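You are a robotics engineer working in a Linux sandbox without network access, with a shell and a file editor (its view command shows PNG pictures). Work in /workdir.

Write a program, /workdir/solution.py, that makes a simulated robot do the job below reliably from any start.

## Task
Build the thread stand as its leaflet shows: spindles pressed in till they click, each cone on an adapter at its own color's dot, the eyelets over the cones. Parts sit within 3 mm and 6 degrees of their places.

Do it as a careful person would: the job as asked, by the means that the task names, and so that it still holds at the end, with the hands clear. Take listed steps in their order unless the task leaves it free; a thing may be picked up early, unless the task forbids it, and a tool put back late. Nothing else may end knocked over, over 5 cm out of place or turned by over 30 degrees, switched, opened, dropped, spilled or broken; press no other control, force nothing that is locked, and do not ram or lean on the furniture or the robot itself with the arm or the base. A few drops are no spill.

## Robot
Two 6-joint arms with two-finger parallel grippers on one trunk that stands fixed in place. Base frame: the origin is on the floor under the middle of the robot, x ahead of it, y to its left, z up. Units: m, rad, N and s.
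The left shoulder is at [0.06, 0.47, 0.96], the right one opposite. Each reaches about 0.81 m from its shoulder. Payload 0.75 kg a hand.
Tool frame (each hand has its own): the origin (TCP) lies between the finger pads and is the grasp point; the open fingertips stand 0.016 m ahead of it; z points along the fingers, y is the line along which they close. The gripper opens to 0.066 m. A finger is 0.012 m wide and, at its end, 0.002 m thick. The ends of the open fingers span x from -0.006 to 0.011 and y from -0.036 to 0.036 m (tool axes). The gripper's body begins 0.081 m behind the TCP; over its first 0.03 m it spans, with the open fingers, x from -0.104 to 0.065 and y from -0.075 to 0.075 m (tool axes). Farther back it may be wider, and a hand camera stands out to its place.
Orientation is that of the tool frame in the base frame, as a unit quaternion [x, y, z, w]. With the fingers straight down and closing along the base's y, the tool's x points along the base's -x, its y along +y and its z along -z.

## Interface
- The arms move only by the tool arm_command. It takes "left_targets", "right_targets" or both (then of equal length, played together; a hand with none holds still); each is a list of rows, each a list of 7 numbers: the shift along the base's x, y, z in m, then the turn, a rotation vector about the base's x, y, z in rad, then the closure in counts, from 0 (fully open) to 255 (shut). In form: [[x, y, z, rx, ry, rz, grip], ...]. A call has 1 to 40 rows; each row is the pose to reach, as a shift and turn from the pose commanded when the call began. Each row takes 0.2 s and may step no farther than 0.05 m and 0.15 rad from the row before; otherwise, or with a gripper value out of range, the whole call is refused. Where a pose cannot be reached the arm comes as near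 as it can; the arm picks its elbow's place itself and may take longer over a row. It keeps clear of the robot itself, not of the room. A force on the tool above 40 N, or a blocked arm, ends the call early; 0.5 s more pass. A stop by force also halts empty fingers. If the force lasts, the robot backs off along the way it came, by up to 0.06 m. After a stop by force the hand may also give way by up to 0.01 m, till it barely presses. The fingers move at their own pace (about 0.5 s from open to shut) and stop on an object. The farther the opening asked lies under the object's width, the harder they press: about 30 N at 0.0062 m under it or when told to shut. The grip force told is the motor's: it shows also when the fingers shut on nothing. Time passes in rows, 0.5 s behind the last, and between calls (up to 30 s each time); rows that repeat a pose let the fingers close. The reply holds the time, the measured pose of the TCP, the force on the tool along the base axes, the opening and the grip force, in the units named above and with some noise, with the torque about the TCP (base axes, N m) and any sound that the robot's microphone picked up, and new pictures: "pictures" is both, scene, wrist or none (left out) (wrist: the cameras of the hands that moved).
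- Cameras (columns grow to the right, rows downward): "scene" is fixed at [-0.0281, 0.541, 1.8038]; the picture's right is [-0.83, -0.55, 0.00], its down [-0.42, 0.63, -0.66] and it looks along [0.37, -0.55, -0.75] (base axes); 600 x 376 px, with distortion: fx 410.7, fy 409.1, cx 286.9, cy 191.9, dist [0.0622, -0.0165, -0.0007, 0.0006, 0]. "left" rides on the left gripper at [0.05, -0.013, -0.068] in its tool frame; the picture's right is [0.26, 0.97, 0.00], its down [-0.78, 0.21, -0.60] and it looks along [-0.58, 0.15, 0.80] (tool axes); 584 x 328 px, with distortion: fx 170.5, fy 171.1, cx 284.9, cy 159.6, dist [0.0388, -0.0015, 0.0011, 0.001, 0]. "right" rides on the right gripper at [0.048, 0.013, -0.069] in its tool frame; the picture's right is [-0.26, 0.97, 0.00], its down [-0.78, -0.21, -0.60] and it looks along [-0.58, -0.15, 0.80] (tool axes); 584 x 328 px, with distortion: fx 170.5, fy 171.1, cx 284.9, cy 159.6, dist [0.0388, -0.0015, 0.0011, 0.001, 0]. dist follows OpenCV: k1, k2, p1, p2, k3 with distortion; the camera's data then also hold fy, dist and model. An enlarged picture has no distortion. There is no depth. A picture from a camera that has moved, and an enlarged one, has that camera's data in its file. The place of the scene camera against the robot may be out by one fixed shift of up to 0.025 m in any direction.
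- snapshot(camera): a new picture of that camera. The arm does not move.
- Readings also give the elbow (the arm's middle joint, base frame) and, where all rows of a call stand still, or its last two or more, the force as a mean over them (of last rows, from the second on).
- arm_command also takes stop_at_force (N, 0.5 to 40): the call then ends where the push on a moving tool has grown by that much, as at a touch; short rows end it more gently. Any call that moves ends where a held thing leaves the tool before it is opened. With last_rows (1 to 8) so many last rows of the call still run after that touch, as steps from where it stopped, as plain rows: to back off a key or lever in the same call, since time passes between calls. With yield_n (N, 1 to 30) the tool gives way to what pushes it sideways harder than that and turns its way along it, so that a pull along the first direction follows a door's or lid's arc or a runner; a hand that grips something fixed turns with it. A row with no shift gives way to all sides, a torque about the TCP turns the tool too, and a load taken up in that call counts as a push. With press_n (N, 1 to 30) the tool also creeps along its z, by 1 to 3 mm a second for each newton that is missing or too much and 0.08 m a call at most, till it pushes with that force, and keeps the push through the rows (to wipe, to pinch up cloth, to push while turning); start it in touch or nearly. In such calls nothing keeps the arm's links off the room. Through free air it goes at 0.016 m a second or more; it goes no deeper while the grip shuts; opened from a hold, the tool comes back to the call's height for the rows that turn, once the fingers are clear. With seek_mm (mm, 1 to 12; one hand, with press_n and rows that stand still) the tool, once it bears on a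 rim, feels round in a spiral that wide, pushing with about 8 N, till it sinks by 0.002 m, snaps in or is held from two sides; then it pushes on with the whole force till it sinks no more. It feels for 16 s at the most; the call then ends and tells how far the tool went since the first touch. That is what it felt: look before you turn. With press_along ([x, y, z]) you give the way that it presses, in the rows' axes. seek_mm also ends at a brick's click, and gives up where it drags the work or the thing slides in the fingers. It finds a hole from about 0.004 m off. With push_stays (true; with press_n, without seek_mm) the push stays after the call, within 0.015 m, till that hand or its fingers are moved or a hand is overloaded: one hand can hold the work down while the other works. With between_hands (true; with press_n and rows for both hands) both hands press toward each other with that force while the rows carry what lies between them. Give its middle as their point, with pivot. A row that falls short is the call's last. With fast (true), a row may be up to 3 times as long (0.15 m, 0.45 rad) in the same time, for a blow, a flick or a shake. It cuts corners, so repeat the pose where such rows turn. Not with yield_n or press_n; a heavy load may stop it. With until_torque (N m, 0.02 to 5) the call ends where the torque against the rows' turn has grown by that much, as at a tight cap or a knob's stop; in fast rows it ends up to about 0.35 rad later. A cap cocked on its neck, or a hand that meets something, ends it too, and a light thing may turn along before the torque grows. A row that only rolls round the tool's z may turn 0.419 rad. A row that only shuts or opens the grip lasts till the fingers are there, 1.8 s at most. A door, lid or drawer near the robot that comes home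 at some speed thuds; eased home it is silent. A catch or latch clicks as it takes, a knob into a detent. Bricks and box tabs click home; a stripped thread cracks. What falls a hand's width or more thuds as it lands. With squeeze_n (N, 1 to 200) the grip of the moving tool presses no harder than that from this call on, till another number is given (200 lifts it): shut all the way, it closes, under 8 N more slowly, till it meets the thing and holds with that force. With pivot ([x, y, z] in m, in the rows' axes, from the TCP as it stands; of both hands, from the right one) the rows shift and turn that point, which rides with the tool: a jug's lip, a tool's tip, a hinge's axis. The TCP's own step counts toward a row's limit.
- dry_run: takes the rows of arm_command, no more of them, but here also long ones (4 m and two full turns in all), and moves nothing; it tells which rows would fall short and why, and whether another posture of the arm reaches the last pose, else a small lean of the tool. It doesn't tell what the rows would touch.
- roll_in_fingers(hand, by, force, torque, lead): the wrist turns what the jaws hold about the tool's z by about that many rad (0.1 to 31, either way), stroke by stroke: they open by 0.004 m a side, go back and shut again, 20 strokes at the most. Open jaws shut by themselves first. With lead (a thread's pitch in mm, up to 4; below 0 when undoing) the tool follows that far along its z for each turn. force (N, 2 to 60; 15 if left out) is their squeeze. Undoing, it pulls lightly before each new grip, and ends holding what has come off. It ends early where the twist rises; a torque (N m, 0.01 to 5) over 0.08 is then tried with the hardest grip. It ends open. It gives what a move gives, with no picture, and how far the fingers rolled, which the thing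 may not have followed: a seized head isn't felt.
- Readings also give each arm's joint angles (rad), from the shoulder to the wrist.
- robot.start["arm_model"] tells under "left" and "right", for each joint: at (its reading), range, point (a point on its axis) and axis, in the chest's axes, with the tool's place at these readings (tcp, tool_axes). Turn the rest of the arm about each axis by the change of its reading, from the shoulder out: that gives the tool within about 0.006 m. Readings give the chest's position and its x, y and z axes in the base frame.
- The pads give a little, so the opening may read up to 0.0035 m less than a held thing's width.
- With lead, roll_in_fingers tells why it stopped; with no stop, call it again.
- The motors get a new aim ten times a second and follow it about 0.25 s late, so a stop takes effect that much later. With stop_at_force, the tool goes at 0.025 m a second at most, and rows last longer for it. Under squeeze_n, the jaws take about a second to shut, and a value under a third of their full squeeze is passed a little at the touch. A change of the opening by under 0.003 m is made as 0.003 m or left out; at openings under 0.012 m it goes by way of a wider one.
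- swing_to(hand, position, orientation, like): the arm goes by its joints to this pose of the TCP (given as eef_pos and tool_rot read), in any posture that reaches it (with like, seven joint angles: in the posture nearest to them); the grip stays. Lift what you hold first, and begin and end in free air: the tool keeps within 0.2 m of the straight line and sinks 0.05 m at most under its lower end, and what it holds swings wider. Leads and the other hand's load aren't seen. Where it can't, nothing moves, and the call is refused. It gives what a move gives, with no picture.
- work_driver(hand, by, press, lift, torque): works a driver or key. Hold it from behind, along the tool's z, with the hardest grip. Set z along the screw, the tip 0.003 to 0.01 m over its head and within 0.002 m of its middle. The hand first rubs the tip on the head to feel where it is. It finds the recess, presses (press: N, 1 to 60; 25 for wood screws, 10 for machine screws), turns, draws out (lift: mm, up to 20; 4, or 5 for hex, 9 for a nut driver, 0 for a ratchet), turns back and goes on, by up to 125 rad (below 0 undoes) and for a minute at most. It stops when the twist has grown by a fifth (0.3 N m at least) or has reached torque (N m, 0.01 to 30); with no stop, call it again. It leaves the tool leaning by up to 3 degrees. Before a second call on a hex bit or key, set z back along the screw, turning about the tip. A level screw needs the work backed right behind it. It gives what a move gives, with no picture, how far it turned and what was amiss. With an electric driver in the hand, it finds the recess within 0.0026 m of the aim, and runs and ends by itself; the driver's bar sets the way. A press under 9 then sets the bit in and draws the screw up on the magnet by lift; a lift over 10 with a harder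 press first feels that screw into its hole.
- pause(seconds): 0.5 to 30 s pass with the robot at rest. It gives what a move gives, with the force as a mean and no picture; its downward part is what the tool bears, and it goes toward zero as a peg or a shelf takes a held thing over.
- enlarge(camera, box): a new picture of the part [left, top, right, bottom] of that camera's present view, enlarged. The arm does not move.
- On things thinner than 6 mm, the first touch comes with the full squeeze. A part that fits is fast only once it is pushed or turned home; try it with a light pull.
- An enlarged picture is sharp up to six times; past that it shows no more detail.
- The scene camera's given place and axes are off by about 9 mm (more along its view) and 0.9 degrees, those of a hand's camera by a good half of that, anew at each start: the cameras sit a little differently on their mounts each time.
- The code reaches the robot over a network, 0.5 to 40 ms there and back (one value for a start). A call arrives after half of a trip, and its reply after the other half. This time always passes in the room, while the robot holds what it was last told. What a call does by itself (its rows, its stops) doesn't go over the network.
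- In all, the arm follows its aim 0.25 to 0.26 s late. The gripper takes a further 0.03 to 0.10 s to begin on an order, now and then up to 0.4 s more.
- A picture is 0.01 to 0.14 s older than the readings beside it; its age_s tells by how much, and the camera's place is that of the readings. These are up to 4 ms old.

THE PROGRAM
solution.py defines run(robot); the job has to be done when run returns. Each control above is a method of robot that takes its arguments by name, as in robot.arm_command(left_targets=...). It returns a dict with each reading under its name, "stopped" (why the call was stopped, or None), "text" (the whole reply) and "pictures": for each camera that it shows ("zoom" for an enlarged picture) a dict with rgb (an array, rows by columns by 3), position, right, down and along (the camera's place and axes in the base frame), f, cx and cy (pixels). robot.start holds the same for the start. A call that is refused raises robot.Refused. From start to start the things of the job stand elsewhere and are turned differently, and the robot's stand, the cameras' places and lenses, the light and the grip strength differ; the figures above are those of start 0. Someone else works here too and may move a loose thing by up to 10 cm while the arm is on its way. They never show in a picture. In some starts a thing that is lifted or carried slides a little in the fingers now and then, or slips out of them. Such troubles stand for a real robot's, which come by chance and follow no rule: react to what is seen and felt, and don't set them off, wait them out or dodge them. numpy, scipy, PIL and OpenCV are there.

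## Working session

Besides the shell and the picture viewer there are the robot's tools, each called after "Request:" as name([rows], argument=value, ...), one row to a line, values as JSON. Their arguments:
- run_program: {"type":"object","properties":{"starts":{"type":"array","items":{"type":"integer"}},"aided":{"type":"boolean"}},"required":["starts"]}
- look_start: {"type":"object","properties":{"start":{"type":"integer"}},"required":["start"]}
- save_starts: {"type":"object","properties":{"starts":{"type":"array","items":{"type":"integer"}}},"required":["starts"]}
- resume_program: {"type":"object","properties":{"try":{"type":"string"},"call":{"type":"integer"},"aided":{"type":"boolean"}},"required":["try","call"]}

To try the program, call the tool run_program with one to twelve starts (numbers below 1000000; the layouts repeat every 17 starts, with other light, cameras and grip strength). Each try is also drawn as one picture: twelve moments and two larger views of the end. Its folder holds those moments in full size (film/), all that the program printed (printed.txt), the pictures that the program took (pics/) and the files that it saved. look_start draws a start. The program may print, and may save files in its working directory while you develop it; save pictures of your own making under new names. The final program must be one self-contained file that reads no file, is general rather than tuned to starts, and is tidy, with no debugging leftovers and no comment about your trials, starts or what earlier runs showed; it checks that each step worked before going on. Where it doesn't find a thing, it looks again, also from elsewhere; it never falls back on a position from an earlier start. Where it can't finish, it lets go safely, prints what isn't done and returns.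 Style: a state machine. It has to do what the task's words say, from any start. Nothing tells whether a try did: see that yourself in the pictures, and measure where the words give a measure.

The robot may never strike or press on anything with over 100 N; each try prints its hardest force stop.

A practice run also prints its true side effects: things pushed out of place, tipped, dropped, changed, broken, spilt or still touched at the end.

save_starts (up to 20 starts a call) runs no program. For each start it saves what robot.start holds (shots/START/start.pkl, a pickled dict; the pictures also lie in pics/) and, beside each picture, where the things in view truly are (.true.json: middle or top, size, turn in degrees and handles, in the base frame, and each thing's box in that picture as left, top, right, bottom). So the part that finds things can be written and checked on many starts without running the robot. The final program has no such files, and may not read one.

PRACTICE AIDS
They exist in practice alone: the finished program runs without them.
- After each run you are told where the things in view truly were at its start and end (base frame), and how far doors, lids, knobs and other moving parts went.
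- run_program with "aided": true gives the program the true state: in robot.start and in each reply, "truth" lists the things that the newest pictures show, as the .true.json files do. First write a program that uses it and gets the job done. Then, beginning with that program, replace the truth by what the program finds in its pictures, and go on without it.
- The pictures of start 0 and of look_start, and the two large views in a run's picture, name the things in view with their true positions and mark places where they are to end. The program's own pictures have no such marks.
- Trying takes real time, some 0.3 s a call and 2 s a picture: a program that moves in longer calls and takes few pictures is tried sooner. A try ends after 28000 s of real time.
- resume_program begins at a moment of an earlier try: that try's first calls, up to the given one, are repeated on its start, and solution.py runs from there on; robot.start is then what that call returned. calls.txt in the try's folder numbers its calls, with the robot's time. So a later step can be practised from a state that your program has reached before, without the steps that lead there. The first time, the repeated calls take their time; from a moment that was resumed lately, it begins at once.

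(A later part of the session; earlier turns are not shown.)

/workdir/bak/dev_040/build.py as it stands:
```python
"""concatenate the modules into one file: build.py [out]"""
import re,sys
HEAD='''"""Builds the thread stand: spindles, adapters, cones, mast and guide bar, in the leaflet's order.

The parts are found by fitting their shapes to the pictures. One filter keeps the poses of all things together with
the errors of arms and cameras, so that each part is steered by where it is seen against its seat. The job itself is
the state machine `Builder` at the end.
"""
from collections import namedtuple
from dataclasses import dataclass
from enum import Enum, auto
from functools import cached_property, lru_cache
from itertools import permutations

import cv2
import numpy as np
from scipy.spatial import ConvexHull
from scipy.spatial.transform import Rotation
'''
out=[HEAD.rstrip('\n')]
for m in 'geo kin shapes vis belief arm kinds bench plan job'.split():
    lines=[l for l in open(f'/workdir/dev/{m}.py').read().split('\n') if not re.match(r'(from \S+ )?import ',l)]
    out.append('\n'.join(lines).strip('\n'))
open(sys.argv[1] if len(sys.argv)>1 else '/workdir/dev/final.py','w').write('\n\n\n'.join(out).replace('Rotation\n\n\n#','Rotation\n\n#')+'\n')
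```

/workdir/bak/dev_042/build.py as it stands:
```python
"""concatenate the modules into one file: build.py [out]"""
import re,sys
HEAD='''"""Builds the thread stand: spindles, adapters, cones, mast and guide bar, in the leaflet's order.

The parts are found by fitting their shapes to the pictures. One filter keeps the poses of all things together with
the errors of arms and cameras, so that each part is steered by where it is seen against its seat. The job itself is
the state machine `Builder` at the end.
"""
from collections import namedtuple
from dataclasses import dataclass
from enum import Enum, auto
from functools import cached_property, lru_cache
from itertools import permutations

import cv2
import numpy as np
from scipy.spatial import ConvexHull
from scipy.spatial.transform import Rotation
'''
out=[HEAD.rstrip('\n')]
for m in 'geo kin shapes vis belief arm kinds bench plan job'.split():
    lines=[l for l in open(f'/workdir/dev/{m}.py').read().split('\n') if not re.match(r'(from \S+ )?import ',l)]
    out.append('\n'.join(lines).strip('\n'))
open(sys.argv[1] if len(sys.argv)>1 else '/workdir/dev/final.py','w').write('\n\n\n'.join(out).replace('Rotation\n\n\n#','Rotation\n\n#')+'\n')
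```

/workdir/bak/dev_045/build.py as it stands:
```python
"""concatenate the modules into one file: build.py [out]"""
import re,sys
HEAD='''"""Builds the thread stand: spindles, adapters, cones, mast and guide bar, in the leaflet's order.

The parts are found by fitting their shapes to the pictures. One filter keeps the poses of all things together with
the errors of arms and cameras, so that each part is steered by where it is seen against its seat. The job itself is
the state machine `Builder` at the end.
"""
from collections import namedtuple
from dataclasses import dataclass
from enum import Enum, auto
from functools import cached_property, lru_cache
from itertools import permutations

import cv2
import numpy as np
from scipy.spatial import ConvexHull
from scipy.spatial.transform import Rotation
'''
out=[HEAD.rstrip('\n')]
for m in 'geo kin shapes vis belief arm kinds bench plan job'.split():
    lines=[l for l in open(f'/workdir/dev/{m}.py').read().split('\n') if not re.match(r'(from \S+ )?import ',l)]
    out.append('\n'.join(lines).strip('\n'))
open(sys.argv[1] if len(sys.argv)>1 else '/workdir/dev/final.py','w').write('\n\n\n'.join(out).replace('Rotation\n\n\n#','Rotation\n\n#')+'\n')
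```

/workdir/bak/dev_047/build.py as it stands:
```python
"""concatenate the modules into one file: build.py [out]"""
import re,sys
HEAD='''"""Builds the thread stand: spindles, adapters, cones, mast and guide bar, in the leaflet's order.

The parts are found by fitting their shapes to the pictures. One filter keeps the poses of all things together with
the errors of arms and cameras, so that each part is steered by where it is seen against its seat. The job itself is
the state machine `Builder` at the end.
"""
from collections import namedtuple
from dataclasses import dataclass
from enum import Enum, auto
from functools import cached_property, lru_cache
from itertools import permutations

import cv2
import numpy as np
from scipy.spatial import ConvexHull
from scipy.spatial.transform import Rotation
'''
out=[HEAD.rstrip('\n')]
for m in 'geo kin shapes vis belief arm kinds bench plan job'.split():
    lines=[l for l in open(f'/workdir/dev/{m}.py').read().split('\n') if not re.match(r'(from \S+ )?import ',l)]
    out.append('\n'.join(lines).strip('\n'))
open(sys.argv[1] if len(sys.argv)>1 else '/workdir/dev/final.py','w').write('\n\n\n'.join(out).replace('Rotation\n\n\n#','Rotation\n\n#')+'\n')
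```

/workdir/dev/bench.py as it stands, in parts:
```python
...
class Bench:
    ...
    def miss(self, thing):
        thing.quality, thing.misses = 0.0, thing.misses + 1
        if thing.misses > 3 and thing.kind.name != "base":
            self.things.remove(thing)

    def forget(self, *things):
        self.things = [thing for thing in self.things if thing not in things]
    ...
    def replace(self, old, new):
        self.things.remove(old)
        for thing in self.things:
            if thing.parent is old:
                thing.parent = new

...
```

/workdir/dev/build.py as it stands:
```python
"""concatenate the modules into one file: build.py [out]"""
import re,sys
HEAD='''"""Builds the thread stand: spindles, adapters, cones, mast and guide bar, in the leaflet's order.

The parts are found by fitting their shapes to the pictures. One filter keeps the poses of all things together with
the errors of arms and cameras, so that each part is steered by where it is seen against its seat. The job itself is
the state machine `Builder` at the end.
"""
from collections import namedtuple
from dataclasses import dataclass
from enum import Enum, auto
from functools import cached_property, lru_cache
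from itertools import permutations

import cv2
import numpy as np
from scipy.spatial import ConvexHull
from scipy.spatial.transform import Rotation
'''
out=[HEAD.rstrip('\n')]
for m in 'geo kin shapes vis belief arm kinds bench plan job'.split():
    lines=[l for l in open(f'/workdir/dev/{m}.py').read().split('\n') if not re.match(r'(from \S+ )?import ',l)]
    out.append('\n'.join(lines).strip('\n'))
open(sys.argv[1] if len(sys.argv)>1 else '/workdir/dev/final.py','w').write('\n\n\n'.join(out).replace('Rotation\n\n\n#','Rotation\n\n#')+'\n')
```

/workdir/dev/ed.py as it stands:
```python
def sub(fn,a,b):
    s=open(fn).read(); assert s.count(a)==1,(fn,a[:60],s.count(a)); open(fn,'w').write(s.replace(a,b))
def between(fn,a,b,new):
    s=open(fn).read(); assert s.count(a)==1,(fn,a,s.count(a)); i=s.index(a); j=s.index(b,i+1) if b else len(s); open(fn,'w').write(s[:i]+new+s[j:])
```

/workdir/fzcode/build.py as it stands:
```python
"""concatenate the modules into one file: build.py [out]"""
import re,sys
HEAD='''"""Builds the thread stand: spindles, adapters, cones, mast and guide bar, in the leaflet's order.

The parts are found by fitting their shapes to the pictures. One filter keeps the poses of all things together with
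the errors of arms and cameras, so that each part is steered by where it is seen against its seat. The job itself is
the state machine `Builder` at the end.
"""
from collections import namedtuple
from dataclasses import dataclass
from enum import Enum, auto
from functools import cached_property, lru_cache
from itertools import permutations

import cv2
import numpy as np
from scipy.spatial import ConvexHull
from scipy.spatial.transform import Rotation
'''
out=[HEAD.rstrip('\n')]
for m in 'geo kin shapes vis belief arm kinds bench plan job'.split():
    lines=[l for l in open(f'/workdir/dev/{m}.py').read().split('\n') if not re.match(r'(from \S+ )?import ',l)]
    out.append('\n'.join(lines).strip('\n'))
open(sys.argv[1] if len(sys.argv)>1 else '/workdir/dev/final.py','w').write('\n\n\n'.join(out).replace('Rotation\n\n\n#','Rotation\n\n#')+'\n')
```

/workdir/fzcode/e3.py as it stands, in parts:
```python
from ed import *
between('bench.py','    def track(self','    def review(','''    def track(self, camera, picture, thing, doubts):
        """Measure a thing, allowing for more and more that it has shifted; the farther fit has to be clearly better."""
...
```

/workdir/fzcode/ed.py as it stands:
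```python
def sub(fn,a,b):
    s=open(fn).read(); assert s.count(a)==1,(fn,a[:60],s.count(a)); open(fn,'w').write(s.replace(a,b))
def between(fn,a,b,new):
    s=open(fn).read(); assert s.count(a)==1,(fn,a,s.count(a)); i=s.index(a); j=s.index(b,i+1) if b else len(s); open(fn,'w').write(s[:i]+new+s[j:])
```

```bash
cd /workdir/dev; cat sol_dev.py; sed -n 1,200p harness.py | cut -c1-220; tail -5 ../runs/050_start185/calls.txt | cut -c1-200; sed -n 575,582p ../runs/050_start185/calls.txt | cut -c1-200
```

```text
import sys; sys.path.insert(0,'/workdir/dev')
import harness
def run(robot):
    harness.run(robot)
"""dev only: logging, state pickles, overlays"""
import os; os.environ['OMP_NUM_THREADS']=os.environ['OPENBLAS_NUM_THREADS']='1'
import resource,sys,time,pickle,glob,re,traceback
import job,shapes,kinds,belief,arm as armmod,bench as benchmod,plan
from job import *
from dbg import draw,label,mmdeg,sheet
cv2.setNumThreads(1)
np.set_printoptions(precision=2,suppress=True,linewidth=200)
def angle(a,b): return np.arccos(np.clip(unit(a)@unit(b),-1,1))
SH={k:v for k,v in vars(shapes).items() if isinstance(v,Shape)}
LOG=None
def log(*a):
    if LOG: print(*a,file=LOG,flush=True)
class Rec:
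    def __init__(s,r,n=0): s.r=r; s.start=r.start; s.n=n; s.truth=[]; s.Refused=getattr(r,'Refused',Exception); s.last=None; s.moves=[]
    def __getattr__(s,name):
        f=getattr(s.r,name)
        def call(**k):
            s.n+=1; r=f(**k); s.last=r
            if r.get('truth'): s.truth=r['truth']
            if name=='arm_command':
                side='left' if 'left_targets' in k else 'right'; rows=k[side+'_targets']
                s.moves.append((s.n,side,np.array(rows),r[side+'_joint angles'],r[side+'_eef_pos'],r[side+'_tool_rot'],r['stopped'],'press_n' in k,r['t'])); pickle.dump((s.moves,{a:b for a,b in s.start.items() if a!='pic
                ex={a:b for a,b in k.items() if a not in('left_targets','right_targets','pictures')}
                snd=[l for l in r['text'].split('\n') if not re.match(r'((t|left_\w+( \w+)?|right_\w+( \w+)?|chest \w+|truth|stops so far):|\w+ joints allow|stopped in row)',l) and l.strip()]
                log(f"#{s.n} {side[0]} {len(rows)} rows g{rows[-1][6]} {ex or ''} F{np.array(r[side+'_force'])} w{r[side+'_grip_width']*1e3:.1f} {r['stopped'] or ''} {' | '.join(snd)[:500]}")
            return r
        return call
class Pk(pickle.Pickler):
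    def persistent_id(s,o):
        if isinstance(o,Rec): return 'robot'
        if o is CORNER[0]: return 'corner:'
        if isinstance(o,Shape): return 'shape:'+next((k for k,v in SH.items() if v is o),'THIMBLE')
        if isinstance(o,Kind): return 'kind:'+o.name
class Un(pickle.Unpickler):
    def persistent_load(s,p):
        if p=='robot': return s.robot
        a,b=p.split(':'); return CORNER[0] if a=='corner' else SH[b] if a=='shape' else KINDS.get(b)
Bench.give=0.0
def load(fn,robot=None):
    u=Un(open(fn,'rb')); u.robot=robot; return u.load()
def save(b,fn): Pk(open(fn,'wb')).dump(b)
def desc(g):
    pt=apply(g.pose,(PAD_MIDDLE,0,.006))
    return f"h{pt[2]*1e3:.0f} w{g.width*1e3:.0f}/{g.opening*1e3:.0f} l{np.sign(-g.pose[2,0]+1e-9)*angle(g.pose[:3,2],-EZ)/DEG:.0f} c{g.cost:.1f}"
REC=None; PIC={}
def flush():
    if PIC.get('im') is not None: cv2.imwrite(f"ov/{PIC['n']:03d}.jpg",label(PIC['im'],f"{PIC['n']} "+' '.join(PIC['txt'])),[1,88])
    PIC.clear()
def install():
    M0=Camera.measure; G0=Arm.glide; T0=Arm.travel
    def measure(s,picture,thing,blockers,seen=None):
        T=inv(s.pose)@thing.pose; f=M0(s,picture,thing,blockers,seen)
        if PIC.get('p') is not picture: flush(); PIC.update(p=picture,n=REC.n,im=None,txt=[])
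        d=gap(inv(s.pose)@thing.pose,T); picture.pose=s.pose
        PIC['im']=draw(picture,[thing.solid],blockers=blockers,im=PIC['im'],col=(255,0,255) if f else (0,0,255)); PIC['txt'].append(thing.kind.name[:4]+(f'{f.share:.2f}' if f else 'X'))
        log(f"   #{REC.n} {s.name} {'new ' if seen is not None else ''}{thing.kind.name} "+(f"sh{f.share:.2f} cov{f.cover:.2f} sup{f.support:.0f} d{mmdeg(d)}" if f else 'FAILED'))
        return f
    def glide(s,T,*a,**k):
        r=G0(s,T,*a,**k); log(f'      glide miss {mmdeg(gap(s.pose,T))}'); return r
    def travel(s,way):
        r=T0(s,way); log(f'      travel {len(way)-1} legs miss {mmdeg(gap(s.pose,tool_at(s.side,way[-1])))} q{s.joints} off{s.offset/DEG} st{s.stickiness}'); return r
    S0=Builder.sight; P0=Arm.push; H0=Builder.take_hold
    def sight(s,camera):
        r=S0(s,camera); log(f'      sight {camera.name} h{s.height/MM:.1f} miss{apply(inv(s.target)@s.part.pose,EZ*-PEG*s.step.clicks)[:2]/MM} tilt{mmdeg(gap(s.part.pose,s.target@s.twist))[3:]} sd{s.height_doubt/MM:.2f}'
    def push(s,q,point,force):
        z=s.pose[2,3]; r=P0(s,q,point,force); log(f'      push {-force[2]} sank {(z-s.pose[2,3])/MM:.1f} click {s.clicked}'); return r
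    def take_hold(s,arm,g):
        log(f'      GRIP {arm.side} {desc(g)} at {s.part.middle} tilt {angle(s.part.pose[:3,2],EZ)/DEG:.0f}'); return H0(s,arm,g)
    Builder.sight=sight; Arm.push=push; Builder.take_hold=take_hold
    def say(*a):
        print(f'#{REC.n}',*a); log('!!',*a)
        if sys.exc_info()[0] not in (None,Setback): traceback.print_exc(file=sys.stdout)
    job.print=say
    C0=Arm.come_down; K0=Arm.sink
    def come_down(s,T):
        r=C0(s,T); log(f'      stroke miss {mmdeg(gap(s.pose,T))} trim {s.trim*1e3}'); return r
    def sink(s,d):
        T=s.pose; r=K0(s,d); log(f'      sink {d/MM:.0f} moved {mmdeg(gap(s.pose,T))}'); return r
    Arm.come_down=come_down; Arm.sink=sink
    Camera.measure=measure; Arm.glide=glide; Arm.travel=travel
def run(robot,resume=None,until=lambda b:False,tweak=None):
    global LOG,REC
    LOG=open('log.txt','w'); os.makedirs('ov',exist_ok=True); os.makedirs('st',exist_ok=True); install()
    REC=Rec(robot,resume[1] if resume else 0); t0=time.time()
    b=load(sorted(glob.glob(f'/workdir/runs/{resume[0]}/st/{resume[1]:04d}_*'))[0],REC) if resume else Builder(REC)
    if tweak: tweak(b)
    try:
        while b.state is not State.END and not until(b):
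            k=sum(1 for s in b.steps if s.part)
            log(f"== call {REC.n} {b.state.name} {b.step.name if b.step else ''} done {k} wall {time.time()-t0:.0f} cpu {time.process_time():.0f}")
            save(b,f'st/{REC.n:04d}_{b.state.name}.pkl'); b.advance()
    except Exception: traceback.print_exc(file=sys.stdout)
    flush(); save(b,f'st/{REC.n:04d}_zend.pkl'); pickle.dump(REC.truth,open('truth.pkl','wb'))
    print(f'done {sum(1 for s in b.steps if s.part)} calls {REC.n} wall {time.time()-t0:.0f} cpu {time.process_time():.0f} rss {resource.getrusage(0).ru_maxrss//1024}')
def inject(robot,p):
    """test only: let go of loads at random moments of a carry"""
    rng=np.random.default_rng(int(time.time()*1e3+os.getpid())%2**31); C0=Arm.command; T0=Arm.travel; G0=Arm.glide; on=[False]
    def command(s,aims):
        if on[0] and s.load and s.width>EMPTY and len(aims)>5 and rng.random()<p:
            n=int(rng.integers(3,len(aims)-1)); C0(s,aims[:n]); t=s.load
            m=f'#{REC.n} DROP {t.kind.name} {s.side} at {t.middle} row {n}/{len(aims)}'; print(m); log('!! '+m)
            s.closure=int(np.clip((OPEN-s.width-.012)*COUNTS_PER_M,0,SHUT)); C0(s,[aims[n]]*3); s.closure=SHUT; C0(s,[aims[n]]*3); s.aim=s.aim_for(s.posture); return False
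        return C0(s,aims)
    def travel(s,way):
        on[0]=True; r=T0(s,way); on[0]=False; return r
    def glide(s,T,*a,**k):
        on[0]=abs(T[2,3]-s.pose[2,3]-LIFT)<1e-4; r=G0(s,T,*a,**k); on[0]=False; return r
    Arm.command=command; Arm.travel=travel; Arm.glide=glide
728 1374.0 s snapshot
729 1377.2 s arm_command
730 1377.2 s enlarge
731 1378.3 s snapshot
732 1385.1 s arm_command
575 1136.1 s arm_command
576 1138.2 s arm_command
577 1138.3 s enlarge
578 1138.7 s enlarge
579 1140.7 s arm_command
580 1145.5 s arm_command
581 1145.6 s snapshot
582 1145.6 s enlarge
```

```bash
cd /workdir/dev; python - <<'EOF'
from ed import *
sub('bench.py','''            self.things.remove(thing)

    def forget''','''            self.forget(thing)

    def forget''')
sub('bench.py','        self.things.remove(old)\n','        self.forget(old)\n')
EOF
ls ../runs/050_start185/st | grep 0578; cat > /workdir/solution.py <<'EOF'
import sys; sys.path.insert(0,'/workdir/dev')
import harness
def run(robot):
    harness.run(robot,resume=('050_start185',578))
EOF
python -c "import harness"; echo ok
```

```text
0578_MAKE_ROOM.pkl
0578_NEXT_STEP.pkl
0578_PICK.pkl
0578_RECOVER.pkl
ok
```

Request:
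resume_program(try="050_start185", call=578, aided=true)

```text
start 185: the program ran to its end; ended at 1589 s after 320 calls; force stops 0; side effects: none; picture: runs/051_start185/film.png
truly, at the start (base frame, m): thread stand base middle [0.499, -0.165, 0.928], turned -86.0 degrees; cone adapter middle [0.323, -0.042, 0.922], turned 101.0 degrees; red thread cone middle [0.34, -0.456, 0.95], turned 90.0 degrees; cone adapter middle [0.391, -0.149, 0.922], turned -56.0 degrees; yellow thread cone middle [0.458, -0.403, 0.95], turned -116.0 degrees; cone adapter middle [0.338, -0.178, 0.922], turned -75.0 degrees; green thread cone middle [0.362, -0.331, 0.95], turned -138.0 degrees; cone adapter middle [0.353, -0.243, 0.922], turned -165.0 degrees; blue thread cone middle [0.425, -0.495, 0.95], turned -72.0 degrees; flat mast middle [0.365, 0.025, 0.994], turned -92.0 degrees; thread guide bar middle [0.536, -0.445, 0.917], turned -90.0 degrees; cone spindle middle [0.424, 0.295, 0.922], turned 177.0 degrees; cone spindle middle [0.331, 0.212, 0.922], turned -159.0 degrees; cone spindle middle [0.308, 0.131, 0.922], turned 179.0 degrees; cone spindle middle [0.4, 0.017, 0.922], turned -138.0 degrees; spindle rack middle [0.369, 0.142, 0.923], turned -92.0 degrees
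truly, at the end (base frame, m): thread stand base middle [0.499, -0.165, 0.928], turned -86.0 degrees; red thread cone middle [0.478, -0.067, 0.972], turned -177.0 degrees; yellow thread cone middle [0.483, -0.132, 0.972], turned -98.0 degrees; green thread cone middle [0.486, -0.2, 0.972], turned -134.0 degrees; blue thread cone middle [0.492, -0.264, 0.972], turned -53.0 degrees; flat mast middle [0.533, -0.163, 0.994], turned -86.0 degrees; thread guide bar middle [0.512, -0.164, 1.063], turned -86.0 degrees
truly, parts that move: bobbins drawer slides from 0 (shut) to 135 (open) mm: 0 at the start, 0 to 0 on the way, 0 at the end; glue drawer slides from 0 (shut) to 320 (open) mm: 0 at the start, 0 to 0 on the way, 0 at the end; spares drawer slides from 0 (shut) to 320 (open) mm: 0 at the start, 0 to 0 on the way, 0 at the end; odds drawer slides from 0 (shut) to 320 (open) mm: 0 at the start, 0 to 0 on the way, 0 at the end; yellow thread drawer slides from 0 (shut) to 135 (open) mm: 0 at the start, 0 to 0 on the way, 0 at the end; bulb drawer slides from 0 (shut) to 320 (open) mm: 0 at the start, 0 to 0 on the way, 0 at the end
#578 make_room: no adapter is within sight and reach
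#579 make_room: no adapter is within sight and reach
#601 make_room: no adapter is within sight and reach
done 14 calls 898 wall 669 cpu 65 rss 295
```

```bash
cd /workdir/dev; python build.py /workdir/solution.py; cd ..; awk 'length>120' solution.py | head; wc -l solution.py; python -c "import solution; print('imports')"; python -m pyflakes solution.py 2>/dev/null | head; cp solution.py bak/solution_v6.py; rm -rf bak/dev_052; mkdir bak/dev_052; cp dev/*.py bak/dev_052/
```

```text
2527 solution.py
imports
```

Request:
run_program(starts=[174,185,619])

```text
start 174: the program ran to its end; ended at 1287 s after 909 calls; force stops 0; side effects: none; picture: runs/052_start174/film.png
truly, at the start (base frame, m): thread stand base middle [0.528, -0.176, 0.928], turned -95.0 degrees; red thread cone middle [0.4, -0.44, 0.95], turned 140.0 degrees; cone adapter middle [0.423, -0.123, 0.922], turned 42.0 degrees; yellow thread cone middle [0.489, -0.404, 0.95], turned -149.0 degrees; cone adapter middle [0.41, -0.177, 0.922], turned -119.0 degrees; green thread cone middle [0.408, -0.351, 0.95], turned 59.0 degrees; cone adapter middle [0.416, -0.243, 0.922], turned -5.0 degrees; blue thread cone middle [0.482, -0.562, 0.95], turned 98.0 degrees; flat mast middle [0.505, 0.063, 0.994], turned -83.0 degrees; thread guide bar middle [0.587, -0.445, 0.917], turned -90.0 degrees; cone spindle middle [0.477, 0.289, 0.963], turned -83.0 degrees; cone spindle middle [0.45, 0.139, 0.922], turned -124.0 degrees; cone spindle middle [0.572, 0.151, 0.922], turned -20.0 degrees; cone spindle middle [0.433, 0.018, 0.922], turned -170.0 degrees; spindle rack middle [0.491, 0.18, 0.923], turned -83.0 degrees; thimble middle [0.59, 0.03, 0.92], turned 90.0 degrees
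truly, at the end (base frame, m): thread stand base middle [0.528, -0.176, 0.928], turned -95.0 degrees; cone adapter middle [0.511, -0.208, 0.944], turned 174.0 degrees; red thread cone middle [0.522, -0.075, 0.972], turned 179.0 degrees; cone adapter middle [0.523, -0.076, 0.944], turned 7.0 degrees; yellow thread cone middle [0.517, -0.142, 0.972], turned -125.0 degrees; green thread cone middle [0.511, -0.208, 0.972], turned 69.0 degrees; cone adapter middle [0.506, -0.273, 0.944], turned -8.0 degrees; blue thread cone middle [0.507, -0.272, 0.972], turned 154.0 degrees; flat mast middle [0.563, -0.179, 0.994], turned -95.0 degrees; thread guide bar middle [0.541, -0.177, 1.063], turned -95.0 degrees; cone spindle middle [0.506, -0.273, 0.954], turned -153.0 degrees; cone spindle middle [0.517, -0.142, 0.954], turned 80.0 degrees; cone spindle middle [0.512, -0.208, 0.954], turned -92.0 degrees; cone spindle middle [0.523, -0.076, 0.954], turned -124.0 degrees
truly, parts that move: glue drawer slides from 0 (shut) to 320 (open) mm: 0 at the start, 0 to 0 on the way, 0 at the end; spares drawer slides from 0 (shut) to 320 (open) mm: 0 at the start, 0 to 0 on the way, 0 at the end
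line_up: the bar does not go on
check_seat: the bar is not home
the thread stand is built

start 185: the program ran to its end; ended at 1173 s after 760 calls; force stops 0; side effects: none; picture: runs/052_start185/film.png
truly, at the start (base frame, m): thread stand base middle [0.499, -0.165, 0.928], turned -86.0 degrees; cone adapter middle [0.323, -0.042, 0.922], turned 101.0 degrees; red thread cone middle [0.34, -0.456, 0.95], turned 90.0 degrees; cone adapter middle [0.391, -0.149, 0.922], turned -56.0 degrees; yellow thread cone middle [0.458, -0.403, 0.95], turned -116.0 degrees; cone adapter middle [0.338, -0.178, 0.922], turned -75.0 degrees; green thread cone middle [0.362, -0.331, 0.95], turned -138.0 degrees; cone adapter middle [0.353, -0.243, 0.922], turned -165.0 degrees; blue thread cone middle [0.425, -0.495, 0.95], turned -72.0 degrees; flat mast middle [0.365, 0.025, 0.994], turned -92.0 degrees; thread guide bar middle [0.536, -0.445, 0.917], turned -90.0 degrees; cone spindle middle [0.424, 0.295, 0.922], turned 177.0 degrees; cone spindle middle [0.331, 0.212, 0.922], turned -159.0 degrees; cone spindle middle [0.308, 0.131, 0.922], turned 179.0 degrees; cone spindle middle [0.4, 0.017, 0.922], turned -138.0 degrees; spindle rack middle [0.369, 0.142, 0.923], turned -92.0 degrees
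truly, at the end (base frame, m): thread stand base middle [0.499, -0.165, 0.928], turned -86.0 degrees; red thread cone middle [0.479, -0.067, 0.972], turned -176.0 degrees; yellow thread cone middle [0.484, -0.134, 0.972], turned -98.0 degrees; green thread cone middle [0.488, -0.198, 0.972], turned -133.0 degrees; blue thread cone middle [0.492, -0.265, 0.972], turned -53.0 degrees; flat mast middle [0.533, -0.163, 0.994], turned -86.0 degrees; thread guide bar middle [0.511, -0.164, 1.063], turned -87.0 degrees
truly, parts that move: spares drawer slides from 0 (shut) to 320 (open) mm: 0 at the start, 0 to 0 on the way, 0 at the end; glue drawer slides from 0 (shut) to 320 (open) mm: 0 at the start, 0 to 0 on the way, 0 at the end; odds drawer slides from 0 (shut) to 320 (open) mm: 0 at the start, 0 to 0 on the way, 0 at the end; bobbins drawer slides from 0 (shut) to 135 (open) mm: 0 at the start, 0 to 0 on the way, 0 at the end; yellow thread drawer slides from 0 (shut) to 135 (open) mm: 0 at the start, 0 to 0 on the way, 0 at the end; red thread drawer slides from 0 (shut) to 135 (open) mm: 0 at the start, 0 to 0 on the way, 0 at the end; bulb drawer slides from 0 (shut) to 320 (open) mm: 0 at the start, 0 to 0 on the way, 0 at the end
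survey: not everything has been found yet
survey: not everything has been found yet
check_seat: the spindle is not home
make_room: no mast is within sight and reach
the thread stand is built

start 619: the program ran to its end; ended at 1029 s after 607 calls; force stops 0; side effects: none; picture: runs/052_start619/film.png
truly, at the start (base frame, m): thread stand base middle [0.534, -0.19, 0.928], turned -93.0 degrees; red thread cone middle [0.426, -0.5, 0.95], turned -23.0 degrees; cone adapter middle [0.438, -0.142, 0.922], turned 59.0 degrees; yellow thread cone middle [0.487, -0.384, 0.95], turned -16.0 degrees; cone adapter middle [0.432, -0.213, 0.922], turned 114.0 degrees; green thread cone middle [0.402, -0.413, 0.95], turned 25.0 degrees; cone adapter middle [0.437, -0.293, 0.922], turned 73.0 degrees; blue thread cone middle [0.509, -0.528, 0.95], turned -156.0 degrees; flat mast middle [0.412, 0.06, 0.994], turned -96.0 degrees; thread guide bar middle [0.586, -0.445, 0.917], turned -90.0 degrees; cone spindle middle [0.482, 0.316, 0.922], turned 12.0 degrees; cone spindle middle [0.43, 0.229, 0.963], turned -96.0 degrees; cone spindle middle [0.459, 0.1, 0.922], turned -46.0 degrees; cone spindle middle [0.458, 0.032, 0.922], turned 146.0 degrees; spindle rack middle [0.424, 0.177, 0.923], turned -96.0 degrees; spool of red thread middle [0.53, 0.11, 0.93], turned 90.0 degrees
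truly, at the end (base frame, m): thread stand base middle [0.534, -0.19, 0.928], turned -93.0 degrees; cone adapter middle [0.522, -0.157, 0.944], turned 33.0 degrees; red thread cone middle [0.525, -0.09, 0.972], turned 19.0 degrees; yellow thread cone middle [0.522, -0.157, 0.972], turned 26.0 degrees; green thread cone middle [0.519, -0.221, 0.972], turned 37.0 degrees; blue thread cone middle [0.516, -0.288, 0.972], turned -112.0 degrees; flat mast middle [0.568, -0.192, 0.994], turned -93.0 degrees; thread guide bar middle [0.547, -0.191, 1.063], turned -93.0 degrees; cone spindle middle [0.525, -0.091, 0.954], turned 33.0 degrees; cone spindle middle [0.522, -0.157, 0.954], turned 89.0 degrees; cone spindle middle [0.516, -0.288, 0.954], turned 151.0 degrees
truly, parts that move: spares drawer slides from 0 (shut) to 320 (open) mm: 0 at the start, 0 to 0 on the way, 0 at the end; glue drawer slides from 0 (shut) to 320 (open) mm: 0 at the start, 0 to 0 on the way, 0 at the end
survey: not everything has been found yet
the thread stand is built
```

```bash
cd /workdir; cmp solution.py bak/solution_v6.py && echo same_v6; ls runs | tail -5
```

```text
same_v6
050_start619
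051_start185
052_start174
052_start185
052_start619
```

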